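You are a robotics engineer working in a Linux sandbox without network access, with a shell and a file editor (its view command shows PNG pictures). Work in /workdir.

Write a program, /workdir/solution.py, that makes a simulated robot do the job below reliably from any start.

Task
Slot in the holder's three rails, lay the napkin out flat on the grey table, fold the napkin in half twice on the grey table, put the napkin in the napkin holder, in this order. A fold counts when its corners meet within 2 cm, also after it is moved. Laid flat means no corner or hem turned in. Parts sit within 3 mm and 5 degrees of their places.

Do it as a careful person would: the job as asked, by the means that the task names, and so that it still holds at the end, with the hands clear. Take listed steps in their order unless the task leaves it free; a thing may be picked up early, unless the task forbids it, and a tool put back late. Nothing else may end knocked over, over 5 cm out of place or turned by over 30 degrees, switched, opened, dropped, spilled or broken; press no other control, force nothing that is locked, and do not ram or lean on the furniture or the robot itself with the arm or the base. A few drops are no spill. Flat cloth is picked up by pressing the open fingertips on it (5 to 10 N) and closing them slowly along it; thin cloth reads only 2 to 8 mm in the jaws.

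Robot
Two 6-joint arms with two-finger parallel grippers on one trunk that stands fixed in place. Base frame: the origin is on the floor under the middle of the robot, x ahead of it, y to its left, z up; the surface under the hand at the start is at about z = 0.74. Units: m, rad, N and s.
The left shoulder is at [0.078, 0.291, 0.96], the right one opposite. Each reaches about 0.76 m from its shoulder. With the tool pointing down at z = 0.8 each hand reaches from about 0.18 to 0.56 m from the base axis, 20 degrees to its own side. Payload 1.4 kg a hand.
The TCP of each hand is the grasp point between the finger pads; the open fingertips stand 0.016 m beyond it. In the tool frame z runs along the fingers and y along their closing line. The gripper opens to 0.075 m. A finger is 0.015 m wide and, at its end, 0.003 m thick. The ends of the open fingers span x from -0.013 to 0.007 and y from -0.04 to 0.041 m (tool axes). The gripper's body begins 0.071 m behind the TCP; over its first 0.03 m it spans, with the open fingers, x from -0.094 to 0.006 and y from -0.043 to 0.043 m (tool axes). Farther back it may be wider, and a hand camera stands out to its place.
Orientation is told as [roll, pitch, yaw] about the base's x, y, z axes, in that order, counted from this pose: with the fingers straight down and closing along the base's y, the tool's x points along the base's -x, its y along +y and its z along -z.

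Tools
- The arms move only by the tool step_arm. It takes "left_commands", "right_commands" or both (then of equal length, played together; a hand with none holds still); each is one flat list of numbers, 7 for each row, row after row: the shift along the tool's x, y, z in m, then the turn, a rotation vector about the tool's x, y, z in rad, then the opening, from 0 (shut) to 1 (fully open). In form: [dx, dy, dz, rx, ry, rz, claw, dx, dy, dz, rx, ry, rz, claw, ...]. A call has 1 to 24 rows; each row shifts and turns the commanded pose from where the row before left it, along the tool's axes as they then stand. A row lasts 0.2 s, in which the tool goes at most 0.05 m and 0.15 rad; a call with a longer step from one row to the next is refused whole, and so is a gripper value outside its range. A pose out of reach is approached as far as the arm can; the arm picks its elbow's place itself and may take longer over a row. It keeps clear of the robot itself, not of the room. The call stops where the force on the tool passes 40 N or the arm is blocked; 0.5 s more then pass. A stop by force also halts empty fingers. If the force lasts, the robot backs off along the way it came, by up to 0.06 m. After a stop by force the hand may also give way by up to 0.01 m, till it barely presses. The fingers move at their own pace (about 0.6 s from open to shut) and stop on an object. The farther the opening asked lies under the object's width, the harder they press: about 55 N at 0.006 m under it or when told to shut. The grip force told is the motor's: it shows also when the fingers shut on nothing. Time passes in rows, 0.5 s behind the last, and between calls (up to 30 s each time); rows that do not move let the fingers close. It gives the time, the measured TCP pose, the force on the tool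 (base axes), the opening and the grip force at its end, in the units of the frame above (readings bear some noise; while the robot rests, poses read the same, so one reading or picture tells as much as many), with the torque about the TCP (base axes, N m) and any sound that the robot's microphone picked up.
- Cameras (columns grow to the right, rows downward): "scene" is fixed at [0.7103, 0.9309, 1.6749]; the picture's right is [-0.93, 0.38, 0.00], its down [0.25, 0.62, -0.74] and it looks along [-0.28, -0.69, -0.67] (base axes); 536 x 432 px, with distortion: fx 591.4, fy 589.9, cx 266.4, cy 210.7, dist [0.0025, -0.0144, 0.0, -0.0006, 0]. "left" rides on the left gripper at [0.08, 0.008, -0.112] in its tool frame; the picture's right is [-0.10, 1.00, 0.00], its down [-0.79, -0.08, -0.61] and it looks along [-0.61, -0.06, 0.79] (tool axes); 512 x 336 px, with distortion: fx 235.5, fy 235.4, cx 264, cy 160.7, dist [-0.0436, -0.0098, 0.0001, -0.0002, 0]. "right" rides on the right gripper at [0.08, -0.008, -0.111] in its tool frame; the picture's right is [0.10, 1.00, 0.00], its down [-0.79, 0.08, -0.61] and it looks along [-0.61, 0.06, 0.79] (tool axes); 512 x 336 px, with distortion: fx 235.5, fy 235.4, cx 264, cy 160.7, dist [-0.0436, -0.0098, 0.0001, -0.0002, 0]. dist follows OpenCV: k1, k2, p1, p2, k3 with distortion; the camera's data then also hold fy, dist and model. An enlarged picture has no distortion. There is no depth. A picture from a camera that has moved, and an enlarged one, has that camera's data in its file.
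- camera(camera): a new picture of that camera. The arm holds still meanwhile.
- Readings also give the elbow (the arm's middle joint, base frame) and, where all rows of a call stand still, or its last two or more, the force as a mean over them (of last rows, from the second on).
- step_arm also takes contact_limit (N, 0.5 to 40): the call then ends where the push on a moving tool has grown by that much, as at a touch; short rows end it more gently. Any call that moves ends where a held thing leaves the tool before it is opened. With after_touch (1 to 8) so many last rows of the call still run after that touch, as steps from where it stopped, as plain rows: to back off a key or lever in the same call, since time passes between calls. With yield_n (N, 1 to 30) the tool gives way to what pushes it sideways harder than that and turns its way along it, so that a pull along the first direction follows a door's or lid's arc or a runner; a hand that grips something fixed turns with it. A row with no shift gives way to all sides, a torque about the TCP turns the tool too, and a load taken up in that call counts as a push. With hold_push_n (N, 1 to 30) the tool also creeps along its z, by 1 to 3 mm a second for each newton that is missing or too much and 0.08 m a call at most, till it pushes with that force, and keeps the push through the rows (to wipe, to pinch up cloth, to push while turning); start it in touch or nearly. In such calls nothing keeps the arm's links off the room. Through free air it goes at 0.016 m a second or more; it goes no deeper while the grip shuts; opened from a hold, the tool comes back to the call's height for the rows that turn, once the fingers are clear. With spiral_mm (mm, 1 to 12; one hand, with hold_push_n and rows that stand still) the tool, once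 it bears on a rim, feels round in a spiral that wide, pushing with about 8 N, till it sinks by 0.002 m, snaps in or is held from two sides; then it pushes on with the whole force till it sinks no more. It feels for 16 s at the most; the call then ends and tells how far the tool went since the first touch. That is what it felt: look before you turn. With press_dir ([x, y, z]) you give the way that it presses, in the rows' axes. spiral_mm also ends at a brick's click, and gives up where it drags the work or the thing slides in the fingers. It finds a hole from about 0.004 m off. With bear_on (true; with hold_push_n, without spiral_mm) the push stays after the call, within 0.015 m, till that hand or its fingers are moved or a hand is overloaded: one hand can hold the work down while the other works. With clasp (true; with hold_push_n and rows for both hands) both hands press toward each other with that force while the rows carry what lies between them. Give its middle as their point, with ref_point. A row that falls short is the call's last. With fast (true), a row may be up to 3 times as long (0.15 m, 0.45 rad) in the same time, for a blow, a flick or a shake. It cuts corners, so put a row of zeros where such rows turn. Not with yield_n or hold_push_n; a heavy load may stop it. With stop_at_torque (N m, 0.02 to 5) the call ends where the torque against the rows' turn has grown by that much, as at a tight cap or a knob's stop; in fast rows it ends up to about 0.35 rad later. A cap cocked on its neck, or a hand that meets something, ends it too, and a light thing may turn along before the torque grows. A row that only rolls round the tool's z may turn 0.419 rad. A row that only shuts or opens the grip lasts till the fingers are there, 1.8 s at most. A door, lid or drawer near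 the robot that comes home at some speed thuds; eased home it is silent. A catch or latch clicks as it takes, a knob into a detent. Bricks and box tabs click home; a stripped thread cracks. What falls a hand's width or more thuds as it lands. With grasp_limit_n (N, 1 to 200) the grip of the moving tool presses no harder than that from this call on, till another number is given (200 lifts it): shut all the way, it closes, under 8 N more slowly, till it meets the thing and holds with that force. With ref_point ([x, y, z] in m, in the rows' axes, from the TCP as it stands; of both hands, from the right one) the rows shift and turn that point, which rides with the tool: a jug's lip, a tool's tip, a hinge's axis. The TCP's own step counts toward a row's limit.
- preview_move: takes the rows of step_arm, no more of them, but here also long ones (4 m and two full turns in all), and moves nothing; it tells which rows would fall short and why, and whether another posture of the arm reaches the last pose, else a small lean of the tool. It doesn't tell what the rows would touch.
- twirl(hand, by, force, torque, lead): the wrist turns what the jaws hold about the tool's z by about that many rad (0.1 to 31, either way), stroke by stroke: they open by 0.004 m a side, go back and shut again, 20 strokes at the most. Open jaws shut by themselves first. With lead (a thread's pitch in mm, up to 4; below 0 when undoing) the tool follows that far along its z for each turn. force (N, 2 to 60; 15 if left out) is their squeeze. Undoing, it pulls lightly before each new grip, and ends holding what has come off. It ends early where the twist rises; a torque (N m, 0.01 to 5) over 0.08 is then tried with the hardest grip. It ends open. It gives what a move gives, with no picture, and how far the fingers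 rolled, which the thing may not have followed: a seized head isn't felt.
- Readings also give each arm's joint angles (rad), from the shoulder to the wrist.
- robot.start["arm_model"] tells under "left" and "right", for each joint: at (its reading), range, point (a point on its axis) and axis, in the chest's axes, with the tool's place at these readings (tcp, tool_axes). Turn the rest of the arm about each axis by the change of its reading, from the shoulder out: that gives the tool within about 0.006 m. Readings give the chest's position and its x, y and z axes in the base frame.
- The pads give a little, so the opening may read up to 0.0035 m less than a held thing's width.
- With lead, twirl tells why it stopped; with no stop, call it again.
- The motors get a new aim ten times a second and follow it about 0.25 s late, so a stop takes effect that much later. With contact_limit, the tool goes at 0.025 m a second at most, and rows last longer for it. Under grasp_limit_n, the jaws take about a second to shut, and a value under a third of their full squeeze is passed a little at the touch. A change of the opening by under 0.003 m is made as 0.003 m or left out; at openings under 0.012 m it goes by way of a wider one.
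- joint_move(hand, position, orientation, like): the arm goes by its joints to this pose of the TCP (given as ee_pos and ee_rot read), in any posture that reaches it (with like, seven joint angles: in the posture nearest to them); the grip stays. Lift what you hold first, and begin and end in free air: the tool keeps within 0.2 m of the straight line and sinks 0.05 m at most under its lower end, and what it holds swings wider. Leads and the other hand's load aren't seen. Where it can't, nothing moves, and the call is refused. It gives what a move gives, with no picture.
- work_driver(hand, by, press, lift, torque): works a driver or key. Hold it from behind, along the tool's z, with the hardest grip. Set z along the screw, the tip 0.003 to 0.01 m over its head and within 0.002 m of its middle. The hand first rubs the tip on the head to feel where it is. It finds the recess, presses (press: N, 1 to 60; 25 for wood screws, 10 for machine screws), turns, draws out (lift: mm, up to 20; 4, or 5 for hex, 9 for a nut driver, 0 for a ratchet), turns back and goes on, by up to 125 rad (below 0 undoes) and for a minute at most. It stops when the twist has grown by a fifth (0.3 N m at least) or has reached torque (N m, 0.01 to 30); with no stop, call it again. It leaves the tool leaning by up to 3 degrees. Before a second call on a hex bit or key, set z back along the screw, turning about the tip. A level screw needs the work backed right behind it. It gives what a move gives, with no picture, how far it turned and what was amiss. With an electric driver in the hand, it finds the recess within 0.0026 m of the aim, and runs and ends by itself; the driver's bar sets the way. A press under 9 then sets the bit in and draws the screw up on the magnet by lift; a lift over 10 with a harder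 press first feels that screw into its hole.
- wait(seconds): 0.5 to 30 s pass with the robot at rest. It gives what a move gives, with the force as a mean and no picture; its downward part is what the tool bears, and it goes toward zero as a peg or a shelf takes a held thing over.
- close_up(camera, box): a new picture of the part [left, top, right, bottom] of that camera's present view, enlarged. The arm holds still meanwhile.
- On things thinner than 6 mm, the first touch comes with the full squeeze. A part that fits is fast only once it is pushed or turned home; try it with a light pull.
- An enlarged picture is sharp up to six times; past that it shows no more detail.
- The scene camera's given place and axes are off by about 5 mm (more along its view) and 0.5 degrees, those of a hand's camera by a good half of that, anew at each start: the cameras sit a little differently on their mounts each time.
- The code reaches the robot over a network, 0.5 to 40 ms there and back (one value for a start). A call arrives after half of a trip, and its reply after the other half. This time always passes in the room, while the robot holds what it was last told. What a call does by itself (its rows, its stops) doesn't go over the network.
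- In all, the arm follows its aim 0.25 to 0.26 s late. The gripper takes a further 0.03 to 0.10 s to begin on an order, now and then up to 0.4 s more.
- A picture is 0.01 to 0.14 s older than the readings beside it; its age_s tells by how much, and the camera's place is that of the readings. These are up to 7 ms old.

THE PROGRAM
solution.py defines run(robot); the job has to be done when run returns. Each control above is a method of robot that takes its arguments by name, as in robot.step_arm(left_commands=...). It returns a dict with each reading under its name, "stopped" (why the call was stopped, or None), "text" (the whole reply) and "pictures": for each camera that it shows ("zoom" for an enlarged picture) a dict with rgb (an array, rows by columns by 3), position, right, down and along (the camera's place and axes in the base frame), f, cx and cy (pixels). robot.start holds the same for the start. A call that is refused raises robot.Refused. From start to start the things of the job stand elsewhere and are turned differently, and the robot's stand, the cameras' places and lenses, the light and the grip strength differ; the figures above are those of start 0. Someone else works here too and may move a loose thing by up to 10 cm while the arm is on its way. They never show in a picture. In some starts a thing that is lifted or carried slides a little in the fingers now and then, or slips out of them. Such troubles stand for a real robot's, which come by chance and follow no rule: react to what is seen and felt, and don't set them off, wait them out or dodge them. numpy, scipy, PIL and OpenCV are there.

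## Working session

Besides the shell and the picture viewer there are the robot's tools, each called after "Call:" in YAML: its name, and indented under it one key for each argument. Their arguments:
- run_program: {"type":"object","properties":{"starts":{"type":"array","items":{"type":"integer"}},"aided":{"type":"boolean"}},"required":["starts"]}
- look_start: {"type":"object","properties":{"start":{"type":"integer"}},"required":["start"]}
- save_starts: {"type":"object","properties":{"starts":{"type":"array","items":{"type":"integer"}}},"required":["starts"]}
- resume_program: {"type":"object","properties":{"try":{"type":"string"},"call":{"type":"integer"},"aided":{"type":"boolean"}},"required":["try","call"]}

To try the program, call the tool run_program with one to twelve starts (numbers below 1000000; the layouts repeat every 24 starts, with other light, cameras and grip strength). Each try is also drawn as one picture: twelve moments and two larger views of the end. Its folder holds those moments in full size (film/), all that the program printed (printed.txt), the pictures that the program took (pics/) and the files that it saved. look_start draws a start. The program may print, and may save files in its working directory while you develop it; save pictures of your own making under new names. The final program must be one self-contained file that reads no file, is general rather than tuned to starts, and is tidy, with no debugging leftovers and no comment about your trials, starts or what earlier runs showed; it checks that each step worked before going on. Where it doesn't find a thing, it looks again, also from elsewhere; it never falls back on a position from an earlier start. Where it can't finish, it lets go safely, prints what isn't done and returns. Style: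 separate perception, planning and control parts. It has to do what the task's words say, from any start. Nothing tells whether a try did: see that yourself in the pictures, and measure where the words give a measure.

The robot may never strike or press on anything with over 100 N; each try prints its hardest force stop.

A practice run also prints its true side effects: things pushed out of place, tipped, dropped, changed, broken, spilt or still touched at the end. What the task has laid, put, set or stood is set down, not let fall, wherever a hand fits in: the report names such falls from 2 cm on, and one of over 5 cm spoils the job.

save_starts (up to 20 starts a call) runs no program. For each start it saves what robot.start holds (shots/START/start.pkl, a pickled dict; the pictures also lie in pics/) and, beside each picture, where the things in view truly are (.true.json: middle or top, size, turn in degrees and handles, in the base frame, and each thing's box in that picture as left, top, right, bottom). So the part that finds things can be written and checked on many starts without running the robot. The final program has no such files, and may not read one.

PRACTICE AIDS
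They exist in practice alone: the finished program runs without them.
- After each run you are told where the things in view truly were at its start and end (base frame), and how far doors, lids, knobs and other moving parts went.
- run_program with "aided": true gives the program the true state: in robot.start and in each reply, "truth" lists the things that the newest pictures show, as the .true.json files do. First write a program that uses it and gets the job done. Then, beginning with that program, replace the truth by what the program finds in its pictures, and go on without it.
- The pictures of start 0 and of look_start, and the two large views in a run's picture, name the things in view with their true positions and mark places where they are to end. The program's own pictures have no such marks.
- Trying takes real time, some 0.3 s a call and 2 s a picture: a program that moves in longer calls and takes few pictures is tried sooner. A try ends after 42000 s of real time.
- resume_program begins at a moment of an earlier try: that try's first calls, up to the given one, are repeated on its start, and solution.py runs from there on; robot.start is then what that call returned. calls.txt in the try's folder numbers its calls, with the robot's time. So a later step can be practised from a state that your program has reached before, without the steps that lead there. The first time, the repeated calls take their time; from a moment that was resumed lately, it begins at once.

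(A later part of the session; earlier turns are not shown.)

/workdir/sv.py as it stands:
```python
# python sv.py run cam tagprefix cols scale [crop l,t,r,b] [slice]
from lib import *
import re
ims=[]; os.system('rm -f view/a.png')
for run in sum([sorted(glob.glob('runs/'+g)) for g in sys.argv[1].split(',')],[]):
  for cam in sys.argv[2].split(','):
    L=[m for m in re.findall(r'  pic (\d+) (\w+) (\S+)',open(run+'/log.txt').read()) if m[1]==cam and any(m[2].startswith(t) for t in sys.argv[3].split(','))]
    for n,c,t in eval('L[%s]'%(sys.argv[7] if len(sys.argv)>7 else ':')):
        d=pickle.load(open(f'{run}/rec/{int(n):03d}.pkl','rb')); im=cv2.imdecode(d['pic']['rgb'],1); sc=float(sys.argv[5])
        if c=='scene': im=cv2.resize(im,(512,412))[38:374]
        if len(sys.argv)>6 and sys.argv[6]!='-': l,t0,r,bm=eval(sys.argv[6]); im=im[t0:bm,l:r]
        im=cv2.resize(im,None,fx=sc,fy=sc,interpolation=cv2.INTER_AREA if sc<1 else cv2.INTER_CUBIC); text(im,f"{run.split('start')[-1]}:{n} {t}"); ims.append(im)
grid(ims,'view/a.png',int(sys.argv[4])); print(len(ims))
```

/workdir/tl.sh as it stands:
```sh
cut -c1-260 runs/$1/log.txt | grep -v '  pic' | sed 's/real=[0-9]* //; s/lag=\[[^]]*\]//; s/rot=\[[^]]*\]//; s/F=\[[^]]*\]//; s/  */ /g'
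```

```bash
cd /workdir && cat parts/p78*.py
```

```text
class Folder:
    """Folds the napkin in half twice, and puts it in the holder. Each step gives the sheet that it leaves, or None."""

    TILT = 0.5
    RIDGE_OPENING = 0.045

    def __init__(self, bench):
        self.bench, self.rig, self.hands = bench, bench.rig, ClothHands(bench)

    def look_over(self, arm, sheet, yaw, z):
        """The sheet, which stands so high, as this arm's camera sees it from above. None if it is not there."""
        pose = view_pose(arm, sheet.frame.p - (sheet.half[1] - 0.08) * direction(yaw), yaw, 0.3, 0.25)
        if pose is None:
            return sheet
        self.bench.travel({arm: pose}, JAW_TRAVEL)
        DEV['tag'] = 'over'  #DEV
        points = sheet.outline_in(Sight(self.rig.look(arm.name), z))
        seen = sheet.fitted(points) if len(points) > 150 else None
        if seen: log('  over', arm.name, len(points), ((sheet.frame.inverse() @ seen.frame).p * 1000).round(1), round(seen.frame.yaw - sheet.frame.yaw, 3), (seen.half * 2000).round())  #DEV
        return seen if seen is not None and norm(seen.frame.p - sheet.frame.p) < 0.04 else None

    def find_corner(self, arm, sheet, corner, hover, z=TABLE_Z + 0.001):
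        """The frame of one of the sheet's corners, as the camera sees it from close by. None if it is not there."""
        self.bench.travel({arm: hover}, JAW_TRAVEL)
        DEV['tag'] = 'corner'  #DEV
        points = sheet.outline_in(Sight(self.rig.look(arm.name), z))
        points = points[np.linalg.norm(points - sheet.at(*corner), axis=1) < 0.1]
        seen = sheet.fitted(points, 1e-4) if len(points) > 70 else None
        if seen: log('  corner', arm.name, corner, len(points), ((seen.at(*corner) - sheet.at(*corner)) @ sheet.frame.R * 1000).round(1), round(seen.frame.yaw - sheet.frame.yaw, 3))  #DEV
        if seen is None or np.linalg.norm((points - seen.at(*corner))[:, :2], axis=1).min() > 0.015:
            return None
        return Pose(seen.at(*corner), seen.frame.R)

    def bring_to(self, sheet, place, slack, turn):
        """Slides the sheet to a place, if it lies farther from it than slack or is turned by more than turn."""
        for _ in range(4):
            if sheet is None or norm(sheet.frame.p - place.p) < slack and abs(wrap(sheet.frame.yaw - place.yaw)) < turn:
                return sheet
            step = flat_pose(place.p, sheet.frame.yaw + np.clip(wrap(place.yaw - sheet.frame.yaw), -1.2, 1.2))
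            spots = [sheet.frame.p] + sorted((sheet.at(u, v) for u in (-0.4, 0.4) for v in (-0.4, 0.4)), key=lambda spot: norm(spot - place.p))
            if not self.hands.slide(spots, step @ sheet.frame.inverse()):
                return None
            sheet = self.bench.check_sheet(step, sheet.half)
        return None

    def find_middle(self, arm, sheet, pose):
        """Where the middle line ends on this arm's side: it looks at both corners, with the hand standing as in pose.

        The sheet's x runs across the middle line. Gives None if it sees neither corner."""
        side = np.sign((sheet.frame.inverse() @ pose.p)[1])
        seen = self.look_over(arm, sheet, tool_yaw(pose), TABLE_Z + 0.002)
        if seen is None:
            return None
        for run in (0.13, 0.1, 0.07, 0.04, 0.0):
            raised = carry_pose(pose @ FINGERTIP + (0.1 - 0.3 * run) * UP, tool_yaw(pose), np.clip(pose.R[:, 2] @ direction(tool_yaw(pose)), -0.3, 0.3))
            hovers = {end: arm.chain.solve(raised.shifted(end * run * sheet.frame.R[:, 0]))[0] for end in (-1, 1)}
            if all(arm.chain.off_stand(q) > 0.035 for q in hovers.values()):
                break
        corners = {end: self.find_corner(arm, seen, (end, side), arm.chain.forward(q)) for end, q in hovers.items()}
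        found = [corner.p - end * HALF_SIDE * seen.frame.R[:, 0] for end, corner in corners.items() if corner is not None]
        return np.mean(found, axis=0) if found else None

    def lay(self, arms, crease, bite, approach):
        """Lifts the pinched line and draws it down to the pose crease, whose x points at the hems.

        bite is how far the cloth reaches up between the fingers. approach lists distances from the end, each with a height."""
        rig = self.rig
        across = heading(arms[0].tip - arms[1].tip) + np.pi / 2 if len(arms) == 2 else heading(arms[0].pose.R[:, 1])
        line = flat_pose(at_height(np.mean([arm.tip for arm in arms], axis=0), TABLE_Z + 0.012), crease.yaw + wrap(across - crease.yaw, np.pi))
        holds = {arm: line.inverse() @ tip_pose(at_height(arm.tip, (arm.goal @ FINGERTIP)[2]), arm.pose.R) for arm in arms}

        def station(back, height, tilt=self.TILT):
            """Each hand tilts toward the hems as near to tilt as it can."""
            tilts = sorted(np.arange(-3, 12) * 0.1, key=lambda other: abs(other - tilt))
            poses = {arm: [crease @ Pose([bite + back, 0.0, height], rot([0.0, -each, 0.0])) @ hold for each in tilts] for arm, hold in holds.items()}
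            return {arm: Way(next((pose for pose in poses[arm] if can_hold(arm, pose)), poses[arm][0])) for arm in arms}

        top = station(*approach[0])
        rig.move(*[{arm: Way(arching(line @ hold, top[arm].pose, part, up)) for arm, hold in holds.items()}
                   for part, up in ((0.0, 0.35), (0.15, 0.7), (0.4, 1.0), (0.7, 1.0), (1.0, 1.0))], speed=0.02)
        zoom(rig, 'z-lifted', crease @ [0.25, 0, 0.13]); log('  widths', [a.width for a in arms])  #DEV
        rig.move(*[station(*place) for place in (*approach[1:], (0.012, 0.025), (-0.003, 0.012))], speed=0.015, settle=0.003)
        zoom(rig, 'z-laid', crease @ [0.08, 0, 0]); log('  widths', [a.width for a in arms])  #DEV
        rig.move({arm: Way(opening=0.018) for arm in arms},
                 station(-0.007, 0.012), station(-bite - 0.005, 0.02, 0.2), station(-bite, 0.08, 0.1), speed=0.012)

    def halve(self, sheet):
        """Pinches up the middle line, lifts that, and lays both halves down behind it."""
        bench, rig, opening = self.bench, self.rig, self.RIDGE_OPENING
        place, poses = half_place(bench.holder), {}
        for arm in bench.arms:
            inset = -0.018 * arm.side * sheet.frame.R[:, 1]
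            outside = pinch_pose(arm, sheet.at(0, arm.side) + inset, heading(inset), 0.0, bench.holder)[0]
            bench.rest([rig.other(arm)])
            middle = None if outside is None else self.find_middle(arm, sheet, outside)
            if middle is None:
                return None
            poses[arm] = pinch_pose(arm, middle + inset, sheet.frame.yaw - np.pi / 2, 0.0, bench.holder, 0.25 - 0.05 * arm.side)[0]
        if None in poses.values():
            return None
        log('FOLD', {a.name: (p @ FINGERTIP).round(3).tolist() + [round(tool_yaw(p), 2), round(float(np.arccos(-p.R[2, 2])), 2)] for a, p in poses.items()})  #DEV
        bench.travel({arm: hovering(pose) for arm, pose in poses.items()}, opening)
        empty = bench.arms
        for tilt in (0.0, 0.0, 0.015, -0.015):
            empty = self.hands.pinch({arm: tilted(poses[arm], tilt) for arm in empty}, opening, within=0.0025)
            if not empty:
                zoom(rig, 'z-pinched', sheet.frame.p)  #DEV
                free = HALF_SIDE - 0.028
                self.lay(bench.arms, place @ flat_pose([0.0, -HALF_SIDE / 2, 0.0], np.pi / 2), 0.02, ((free + 0.12, free + 0.042), (free - 0.03, free - 0.015)))
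                return bench.check_sheet(place, HALVED)
        self.hands.unpinch(bench.arms, opening)
        return None

    def find_hem(self, sheet):
        """The frame of the halved sheet's near open corner, as each arm sees it. None if one does not."""
        left, right = self.bench.arms
        frame, z = Pose(sheet.at(-1, 1), sheet.frame.R), TABLE_Z + 0.002
        corner = self.find_corner(left, sheet, (-1, 1), frame @ carry_pose([0.02, -0.05, 0.08], -0.9), z)
        self.bench.travel({left: frame @ HemPoses.scooping(HemPoses.ENTRY + [-0.05, 0.16, 0.09], 0.15, 0.89)})
        end = self.find_corner(right, sheet, (-1, -1), hovering(frame @ HemPoses.sweeping()), z)
        if corner is None or end is None:
            return None
        return {left: Pose(corner.p, frame.R), right: Pose(end.p, frame.R) @ Pose(HALF_SIDE * LEFT)}

    def take_hem(self, frames):
        """Takes the hem with both hands. Tells whether they hold it; if not, it lies as before."""
        rig, (left, right), hem = self.rig, self.bench.arms, HemPoses

        def leg(scooping=None, lifting=None, opening=None):
            ways = {} if lifting is None else {right: Way(frames[right] @ hem.lifting(*lifting))}
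            return ways if scooping is None else {left: Way(frames[left] @ hem.scooping(*scooping), opening), **ways}

        if self.hands.pinch({right: frames[right] @ hem.sweeping()}, hem.SWEEP_OPENING, within=0.003,
                            sweeps={right: hem.SWEEP_OPENING / 2 * frames[right].R @ hem.SWEEP}):
            self.hands.withdraw([right])
            return False
        before = hem.ENTRY - 0.075 * AHEAD
        rig.move(leg(lifting=(0.05, 0.005, 0.0)), leg((before + [0.0, 0.05, 0.05], 0.15, 0.89), (0.09, 0.03, 1.0)),
                 leg((before, 0.15, 0.89)), speed=0.018, settle=0.003)
        hem_shot(rig, frames, 'ready')  #DEV
        rig.move(leg((hem.ENTRY, 0.15, 0.89)), speed=0.012, free=False)
        rig.move(leg((hem.ENTRY + [0.0, 0.025, -0.006], 0.25, 0.6), (0.07, 0.0, 1.0)),
                 leg((hem.GRIP, 0.5, 0.0), (0.04, -0.006, 0.3)), speed=0.012, free=False)
        hem_shot(rig, frames, 'aside')  #DEV
        rig.move(leg((hem.GRIP + 0.003 * UP, 0.5, 0.0, 0.0), opening=0.0), {left: Way()}, speed=0.009, free=False)
        if len(self.hands.holding()) == 2:
            return True
        rig.move(leg((hem.GRIP, 0.5, 0.0, 0.02), opening=0.02), leg((hem.GRIP + [-0.04, 0.06, 0.02], 0.5, 0.0, 0.02)),
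                 leg((hem.GRIP + [-0.04, 0.1, 0.1], 0.5, 0.0, 0.02)),
                 {right: Way(frames[right] @ hem.sweeping().shifted(0.012 * UP))}, speed=0.015, free=False)
        self.hands.unpinch([right], hem.SWEEP_OPENING)
        return False

    def turn_hem(self, frames):
        """Turns the held hem over onto the far one. On the way it measures how deep it holds the hem, and where the far corners are."""
        rig, (left, right) = self.rig, self.bench.arms
        tips = {left: np.array([0.0, -0.05, 0.135]), right: np.array([0.0, HemPoses.PIN[1], 0.145])}

        def leg(shift, tilt, apart=0.0, opening=None):
            return {arm: Way(frames[arm] @ HemPoses.turning(arm, tip + shift + apart * arm.side * LEFT, tilt), opening) for arm, tip in tips.items()}

        rig.move(leg([0.02, 0.0, -0.065], 0.7), leg(0.0, 0.3), speed=0.012, free=False)
        hem_shot(rig, frames, 'top')  #DEV
        upright = Pose(left.tip, frames[left].R @ rot((np.pi / 2 - 0.3) * LEFT))
        corner = corner_in_jaws(rig.look("left"), upright, np.array([-0.045, 0.05, 0.0]))
        depths = {left: 0.045 if corner is None else -corner[0], right: 0.033}
        far = {arm: np.array([0.253 - depths[left], (arm.side - 1) * HALF_SIDE / 2, 0.0]) for arm in tips}
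        grips = {left: np.array([-depths[left], -0.05, 0.0]), right: np.array([-depths[right], 0.028, 0.0])}
        tips = {arm: far[arm] + grips[arm] for arm in tips}
        rig.move(leg([-0.108, 0.0, 0.118], 0.0), leg([-0.038, 0.0, 0.052], -0.35), speed=0.012, free=False)
        hem_shot(rig, frames, 'mid')  #DEV
        seen = {arm: far_corner(Sight(rig.look(arm.name), TABLE_Z + 0.003), frames[arm], far[arm], arm.side, tips[arm][0] - 0.02) for arm in tips}
        errors = {arm: point - far[arm] for arm, point in seen.items() if point is not None}
        log('  depth', None if corner is None else (corner * 1000).round(), 'far errors', {a.name: (e * 1000).round() for a, e in errors.items()})  #DEV
        common = np.mean(list(errors.values()) or [np.zeros(3)], axis=0)
        tips = {arm: tip + (errors.get(arm, common) + common) / 2 for arm, tip in tips.items()}
        rig.move(leg([-0.012, 0.0, 0.026], -0.5), speed=0.012, free=False, settle=0.003)
        hem_shot(rig, frames, 'land')  #DEV
        rig.move(leg([0.002, 0.0, 0.026], -0.5, opening=0.03), leg([0.022, 0.0, 0.036], -0.5, 0.03),
                 leg([0.03, 0.0, 0.055], -0.5, 0.055), leg([0.02, 0.0, 0.1], -0.3, 0.07), speed=0.012, free=False)
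        hem_shot(rig, frames, 'done')  #DEV
        return frames[left] @ Pose(far[left] + common - [HALF_SIDE / 2, HALF_SIDE / 2, 0.0])

    def quarter(self, sheet):
        """Turns the near end of the halved napkin over onto the far one. The quarter's x points from its last crease to its hems."""
        bench = self.bench
        for _ in range(4):
            sheet = self.bring_to(sheet, half_place(bench.holder), 0.03, 0.17)
            if sheet is None:
                return None
            frames = self.find_hem(sheet)
            if frames is not None and self.take_hem(frames):
                return bench.check_sheet(self.turn_hem(frames), QUARTERED)
            sheet = bench.check_sheet(sheet.frame, HALVED)
        return None

    def take_crease(self, arm, crease, bite):
        """Pins the folded napkin with one finger, bite inside the crease, and sweeps the crease up to it with the other."""
        opening, inward = bite + 0.016, crease.R[:, 0]
        pose = pinch_pose(arm, crease.p + (bite - opening / 2) * inward, crease.yaw - np.pi / 2, 0.0, self.bench.holder)[0]
        if pose is None:
            return False
        self.bench.travel({arm: hovering(pose)}, opening)
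        return not self.hands.pinch({arm: pose}, opening, within=0.003, sweeps={arm: opening / 2 * inward})

    def put_in_holder(self, sheet):
        """Turns the quarter's crease to the holder, and draws it in over the right rail."""
        bench, arm = self.bench, self.rig.left
        for _ in range(4):
            bench.look_at_holder(arm)
            beside = flat_pose([bench.holder.p[0] - 0.005, min(bench.holder.p[1] - 0.26, -0.06), TABLE_Z], bench.holder.yaw - np.pi / 2)
            sheet = self.bring_to(sheet, beside, 0.03, 0.15)
            if sheet is None:
                return None
            seen = self.look_over(arm, sheet, -0.7, TABLE_Z + 0.008)
            if seen is not None and self.take_crease(arm, flat_pose(seen.at(-1, 0), seen.frame.yaw), 0.036):
                zoom(self.rig, 'z-taken', sheet.frame.p)  #DEV
                inside = bench.holder @ flat_pose([0.0, 0.0, BASE_TOP], -np.pi / 2)
                self.lay([arm], inside @ Pose([-0.088, 0.0, 0.0]), 0.03, ((0.2, 0.068), (0.11, 0.062)))
                sheet = bench.check_sheet(inside, QUARTERED)
                return sheet if sheet is not None and np.abs(inside.inverse() @ sheet.frame.p)[:2].max() < 0.03 else None
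            sheet = bench.check_sheet(sheet.frame, QUARTERED)
        return None
```

Call:
resume_program:
  try: "064_start114"
  call: 272
  aided: true

```text
start 114: the program ran to its end; ended at 493 s after 67 calls; force stops 0; side effects: none; picture: runs/073_start114/film.png
truly, at the start (base frame, m): rhinestone rail middle [0.264, 0.147, 0.752], turned 85.0 degrees; rhinestone rail middle [0.327, 0.24, 0.752], turned 79.0 degrees; rhinestone rail middle [0.381, 0.214, 0.752], turned -87.0 degrees; napkin middle [0.458, -0.144, 0.755], its own corners [[0.508, -0.11, 0.741], [0.546, -0.179, 0.751], [0.445, -0.303, 0.741], [0.383, -0.041, 0.741]], 37% lying open; grey table top [0.595, -0.07, 0.74], turned -90.0 degrees; napkin holder top [0.54, 0.205, 0.748], turned -90.0 degrees; napkin holder middle [0.54, 0.205, 0.766], turned -90.0 degrees; little drawer middle [0.344, 0.455, 0.755], turned -90.0 degrees; little drawer middle [0.499, 0.415, 0.755], turned -90.0 degrees; little drawer middle [0.344, 0.58, 0.755], turned -90.0 degrees; chest top middle [0.505, 0.558, 0.755], turned -90.0 degrees
truly, at the end (base frame, m): rhinestone rail middle [0.539, 0.091, 0.76], turned -180.0 degrees; rhinestone rail middle [0.538, 0.321, 0.76], turned -180.0 degrees; rhinestone rail middle [0.654, 0.206, 0.76], turned -90.0 degrees; napkin middle [0.513, -0.068, 0.745], its own corners [[0.59, -0.159, 0.741], [0.609, -0.131, 0.741], [0.608, -0.143, 0.744], [0.437, -0.06, 0.741]], 26% lying open; grey table top [0.595, -0.07, 0.74], turned -90.0 degrees; napkin holder top [0.54, 0.206, 0.748], turned -90.0 degrees; little drawer middle [0.344, 0.455, 0.755], turned -90.0 degrees; little drawer middle [0.344, 0.58, 0.755], turned -90.0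 degrees; little drawer middle [0.499, 0.415, 0.755], turned -90.0 degrees; red tape gun middle [0.449, -0.576, 0.769], turned 10.0 degrees; chest top middle [0.505, 0.558, 0.755], turned -90.0 degrees; napkin holder middle [0.54, 0.206, 0.766], turned -90.0 degrees; brown carton left bottom flap middle [0.358, -0.765, 0.748], turned to 0.0 degrees (shut 90.0, open 0.0); chest base middle [0.495, 0.73, 0.812], turned -90.0 degrees; brown carton left wall middle [0.445, -0.765, 0.748], turned to 2.0 degrees (shut 90.0, open 0.0); brown carton front bottom flap middle [0.354, -0.79, 0.742], turned to 0.0 degrees (shut 90.0, open 0.0)
truly, parts that move: brown carton left bottom flap turns from 90 (shut) to 0 (open) degrees: 0 at the start, 0 to 0 on the way, 0 at the end; brown carton left wall turns from 90 (shut) to 0 (open) degrees: 2 at the start, 2 to 2 on the way, 2 at the end; brown carton front bottom flap turns from 90 (shut) to 0 (open) degrees: 0 at the start, 0 to 0 on the way, 0 at the end
```

```bash
cd /workdir && sh tl.sh 073_start114 | cut -c1-220 | head -150; python sv.py '073*' scene z- 4 0.8
```

```text
 cal chi 0.0 err [0. 0. 0.]
 cal chi 0.0 err [0. 0. 0.]
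NAPKIN check2 open 0.52 top 0.758 [[360, 20, 741], [642, -161, 741], [653, -172, 742], [384, 23, 741]] sides [ 24. 335. 16. 332.]
GAPS2 xy gaps [ 16. 24. 317. 332. 335. 350.]
SHEET [ 465. -133.] -0.62 [341. 165.] rim [13. 5. 5. 5. 4.] unseen 0 place [ 463. -141.] -0.6
 t=385.4 l n=17 tip=[363.1 -28.7 822.2] miss=[ 2.7 6.4 -2.2] w=0.0739 gf=0.1 
 corner left (-1, 1) 132 [-9.1 -7.9 0. ] 0.067
 t=389.0 l n=15 tip=[417.2 87.9 874.1] miss=[ 1.9 -0.1 -0.7] w=0.0739 gf=0.0 
 t=393.3 r n=19 tip=[ 296.9 -105.5 816.7] miss=[ 4. -1.9 3.3] w=0.0749 gf=0.2 
 corner right (-1, -1) 96 [ 1.2 -2. 0. ] 0.048
 t=395.2 r n=4 tip=[ 298.9 -109.2 753.1] miss=[ 1.9 -0.6 1.9] w=0.0508 gf=0.0 
 t=396.0 r n=1 tip=[ 299. -110.3 754.6] miss=[1.8 0.5 0.4] w=0.0508 gf=0.1 
 t=397.5 r n=5 tip=[ 302.1 -111.5 741.2] miss=[-1.4 1.7 -7.2] w=0.0508 gf=0.0 
 slips {'right': np.float64(-0.3)}
 t=399.4 r n=7 tip=[ 301.3 -111.6 740.8] miss=[0.8 0.2 0.4] w=0.0508 gf=0.1 
 pressed right [-0.8 -0.2 -0.4] tilt 0.3
 t=401.6 r n=8 tip=[ 313.6 -105.6 740.9] miss=[ 9.9 7.6 -0.1] w=0.002 gf=53.7 
 t=402.7 r n=3 tip=[323.4 -99.5 754. ] miss=[ 0.2 1.5 -1.2] w=0.002 gf=54.0 
 widths {'right': 0.002} 0.052
 t=407.5 l n=21 tip=[293.8 -30.2 783.6] miss=[-0.3 1.4 -0.1] w=0.0739 gf=0.0 
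 t=407.5 r n=21 tip=[340.7 -72.8 826.9] miss=[-0.3 1. 3.1] w=0.002 gf=53.7 
 t=408.2 r n=1 tip=[340. -71.5 831.5] miss=[ 0.4 -0.3 -1.5] w=0.002 gf=54.2 
NAPKIN z-ready open 0.41 top 0.847 [[329, 28, 749], [611, -147, 741], [620, -157, 742], [338, 24, 748]] sides [ 10. 332. 13. 335.]
HEM ready 0.0739 0.002 [[-30, -23, 9], [301, 0, 1], [314, -3, 2], [-21, -21, 8], [-24, -90, 45], [37, -97, 91]]
 t=410.4 l n=8 tip=[356.5 -75.4 788.3] miss=[-2.1 2.9 -4.9] w=0.0739 gf=0.2 
 t=414.3 l n=17 tip=[373.9 -42.6 783.7] miss=[-0.4 -0.6 -0.6] w=0.0739 gf=0.2 
 t=414.3 r n=17 tip=[ 316.9 -101.6 781.1] miss=[ 2.5 0.5 -1.1] w=0.002 gf=53.9 
NAPKIN z-aside open 0.47 top 0.798 [[347, 29, 782], [609, -146, 741], [617, -155, 742], [409, -94, 742]] sides [143. 318. 12. 217.]
HEM aside 0.0739 0.002 [[-16, -11, 42], [299, -1, 1], [310, -3, 2], [106, -75, 2], [48, -54, 44], [36, -135, 41]]
 t=416.9 l n=10 tip=[363.6 -25.1 752.2] miss=[ 1.7 -1. 1.6] w=0.0017 gf=31.7 
 t=421.7 l n=21 tip=[339.2 -12.8 876.2] miss=[-1.6 1. -1.2] w=0.0017 gf=32.2 
 t=421.7 r n=21 tip=[302.8 -80. 888.9] miss=[-1.8 -0.5 -3.9] w=0.002 gf=54.1 
NAPKIN z-top open 0.35 top 0.925 [[346, 27, 925], [536, -91, 741], [543, -100, 742], [338, -68, 795]] sides [161. 290. 11. 214.]
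HEM top 0.0017 0.002 [[-16, -14, 185], [207, 1, 1], [218, -2, 2], [33, -95, 55], [2, -50, 136], [11, -126, 149]]
 t=425.8 l n=17 tip=[446.7 -91.1 797.7] miss=[-2.7 2.9 -5.7] w=0.0017 gf=33.0 
 t=425.8 r n=17 tip=[ 413.5 -167.4 790.2] miss=[-1.1 2. 1.8] w=0.002 gf=53.6 
NAPKIN z-mid open 0.27 top 0.849 [[468, -58, 849], [534, -90, 741], [542, -98, 742], [367, -175, 741]] sides [189. 131. 11. 191.]
HEM mid 0.0017 0.002 [[133, -11, 109], [205, 1, 1], [216, -1, 2], [119, -165, 1], [135, -51, 58], [152, -132, 50]]
 depth [-42. 50. 17.] far errors {'left': array([9., 3., 0.]), 'right': array([-5., -9., 0.])}
 t=427.6 l n=5 tip=[ 472.4 -109.5 769.8] miss=[-2.5 3. -3.8] w=0.0017 gf=32.1 
 t=427.6 r n=5 tip=[ 431.1 -186.4 765.1] miss=[-2.3 2.1 0.9] w=0.002 gf=53.4 
 t=428.3 l n=1 tip=[ 473.5 -108.3 767.2] miss=[-3.6 1.8 -1.2] w=0.0017 gf=32.2 
 t=428.3 r n=1 tip=[ 429.4 -184.4 766.9] miss=[-0.6 0.1 -0.9] w=0.002 gf=54.1 
 t=429.0 l n=1 tip=[ 470.6 -108.1 766.7] miss=[-0.8 1.6 -0.7] w=0.0017 gf=32.2 
NAPKIN z-land open 0.25 top 0.815 [[487, -70, 815], [534, -90, 741], [542, -98, 742], [368, -175, 741]] sides [175. 90. 11. 190.]
HEM land 0.0017 0.002 [[155, -10, 75], [205, 1, 1], [216, -1, 2], [120, -165, 1], [164, -51, 27], [175, -137, 27]]
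 t=432.9 l n=15 tip=[539.1 -70.2 849.6] miss=[-2.4 1.9 -9.7] w=0.0297 gf=0.0 
 t=432.9 r n=15 tip=[ 414.4 -259. 840.8] miss=[-0.4 -0.8 -0.8] w=0.03 gf=0.1 
NAPKIN z-done open 0.27 top 0.766 [[542, -122, 741], [534, -90, 741], [542, -98, 743], [368, -175, 741]] sides [182. 33. 11. 190.]
HEM done 0.0297 0.03 [[230, -20, 1], [205, 1, 1], [216, -1, 3], [120, -165, 1], [198, 20, 110], [207, -206, 101]]
 t=437.1 l n=18 tip=[288.3 418.2 940.2] miss=[ 1.7 1.8 -0.2] w=0.0297 gf=0.0 
 t=437.1 r n=18 tip=[ 289.9 -420. 942.6] miss=[ 0.1 0. -2.6] w=0.03 gf=0.1 
NAPKIN check4 open 0.27 top 0.766 [[542, -122, 741], [534, -90, 741], [542, -98, 743], [368, -175, 741]] sides [182. 33. 11. 190.]
GAPS4 xy gaps [ 11. 24. 33. 182. 186. 190.]
SHEET [ 426. -116.] -0.66 [171. 169.] rim [8. 7. 6. 6. 5.] unseen 0 place [ 423. -117.] -0.62
CHECKPOINT quarter call 306
 t=439.4 l n=8 tip=[411.6 198.5 983.8] miss=[1.7 0.8 1.2] w=0.0729 gf=0.0 
 holder left score 0.27 agree 115 2
 cal chi 0.7 err [-0.2 -5.3 -0.9 14.8 -0.7 -0. ]
SLIDE ('right', array([ 0.426, -0.116, 0.74 ]), array([ 0.536, -0.06 , 0.74 ]), -0.89)
 t=441.6 l n=8 tip=[290.5 419. 939.4] miss=[-0.5 1. 0.6] w=0.0729 gf=0.0 
 t=444.7 r n=11 tip=[ 428.8 -112. 820.2] miss=[-2.4 -3.8 -0.2] w=0.064 gf=0.2 
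 t=446.0 r n=4 tip=[ 424.9 -114.6 755.4] miss=[ 1.5 -1.2 -0.4] w=0.064 gf=0.1 
 t=447.5 r n=5 tip=[ 425.7 -114.1 742.7] miss=[ 0.7 -1.7 -8.7] w=0.064 gf=0.0 
 t=449.5 r n=7 tip=[ 424.7 -112.4 741.5] miss=[ 1. -1.7 1.2] w=0.064 gf=0.0 
 pressed right [-1. 1.7 -1.2] tilt 0.6
 t=453.1 r n=15 tip=[521.8 -62.9 743. ] miss=[12.7 5.1 -1.5] w=0.0637 gf=0.0 
 t=454.9 r n=6 tip=[516. -63.9 819.6] miss=[0.1 1.1 3. ] w=0.064 gf=0.0 
 t=458.4 r n=15 tip=[ 290.3 -419.4 942.3] miss=[-0.4 -0.6 -2.3] w=0.064 gf=0.1 
NAPKIN check4 open 0.26 top 0.762 [[590, -159, 741], [609, -131, 741], [608, -143, 744], [437, -60, 741]] sides [182. 34. 12. 190.]
GAPS4 xy gaps [ 12. 24. 34. 182. 186. 190.]
SHEET [516. -66.] -1.53 [170. 172.] rim [11. 8. 8. 7. 6.] unseen 0 place [536. -60.] -1.56
 t=462.4 l n=16 tip=[460.1 -36.7 914.2] miss=[-1.7 5.7 -7. ] w=0.0729 gf=0.1 
 over left 373 [7.2 1.1 0. ] 0.029 [167. 171.]
 t=466.4 l n=17 tip=[290.8 418.7 939.3] miss=[-0.8 1.3 0.7] w=0.0729 gf=0.0 
NAPKIN check4 open 0.26 top 0.762 [[590, -159, 741], [609, -131, 741], [608, -143, 744], [437, -60, 741]] sides [182. 34. 12. 190.]
GAPS4 xy gaps [ 12. 24. 34. 182. 186. 190.]
SHEET [516. -66.] -1.53 [170. 172.] rim [11. 8. 8. 7. 6.] unseen 0 place [516. -66.] -1.53
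 t=468.6 l n=8 tip=[413.9 197.8 986.2] miss=[ 0.7 0.7 -1.2] w=0.0729 gf=0.0 
 holder left score 0.29 agree 112 2
 cal chi 0.7 err [ -1.7 4.5 -1.1 -12.6 -4.8 0. ]
 t=471.1 l n=9 tip=[457.9 -33.5 913.6] miss=[ 0.4 2.5 -6.4] w=0.0729 gf=0.2 
 over left 391 [9.6 0.9 0. ] 0.027 [168. 171.]
 t=475.2 l n=17 tip=[289.8 418.9 938.9] miss=[0.2 1.1 1.1] w=0.0729 gf=0.0 
NAPKIN check4 open 0.26 top 0.762 [[590, -159, 741], [609, -131, 741], [608, -143, 744], [437, -60, 741]] sides [182. 34. 12. 190.]
GAPS4 xy gaps [ 12. 24. 34. 182. 186. 190.]
SHEET [516. -66.] -1.53 [170. 172.] rim [11. 8. 8. 7. 6.] unseen 0 place [516. -66.] -1.53
 t=477.4 l n=8 tip=[415.3 196.7 984.9] miss=[-0.1 2.7 0.1] w=0.0729 gf=0.0 
 holder left score 0.29 agree 121 2
 cal chi 0.3 err [-0.8 2.5 0.2 -6.9 -2.3 0. ]
 t=479.9 l n=9 tip=[459.1 -34.1 910.5] miss=[-0.8 3.1 -3.3] w=0.0729 gf=0.0 
 over left 390 [9.2 0.4 0. ] 0.029 [168. 171.]
 t=484.0 l n=17 tip=[291.2 418.2 938.9] miss=[-1.2 1.8 1.1] w=0.0729 gf=0.1 
NAPKIN check4 open 0.26 top 0.762 [[590, -159, 741], [609, -131, 741], [608, -143, 744], [437, -60, 741]] sides [182. 34. 12. 190.]
GAPS4 xy gaps [ 12. 24. 34. 182. 186. 190.]
SHEET [516. -66.] -1.53 [170. 172.] rim [12. 8. 8. 7. 6.] unseen 0 place [516. -66.] -1.53
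 t=486.2 l n=8 tip=[415.8 197.1 985.3] miss=[-0.5 1.8 -0.3] w=0.0729 gf=0.0 
 holder left score 0.29 agree 120 3
 cal chi 4.1 err [ -2.3 -11. -2.6 30.7 -6.5 -0.1]
 t=488.8 l n=9 tip=[459.3 -33.6 911.7] miss=[-1. 2.6 -4.5] w=0.0729 gf=0.1 
 over left 390 [8.5 0.3 0. ] 0.028 [167. 171.]
 t=492.8 l n=17 tip=[291. 418.9 938.8] miss=[-1. 1.1 1.2] w=0.0729 gf=0.0 
NAPKIN check4 open 0.26 top 0.762 [[590, -159, 741], [609, -131, 741], [608, -143, 744], [437, -60, 741]] sides [182. 34. 12. 190.]
GAPS4 xy gaps [ 12. 24. 34. 182. 186. 190.]
SHEET [516. -66.] -1.53 [169. 172.] rim [11. 8. 8. 7. 6.] unseen 0 place [516. -66.] -1.53
PUT None
13
```

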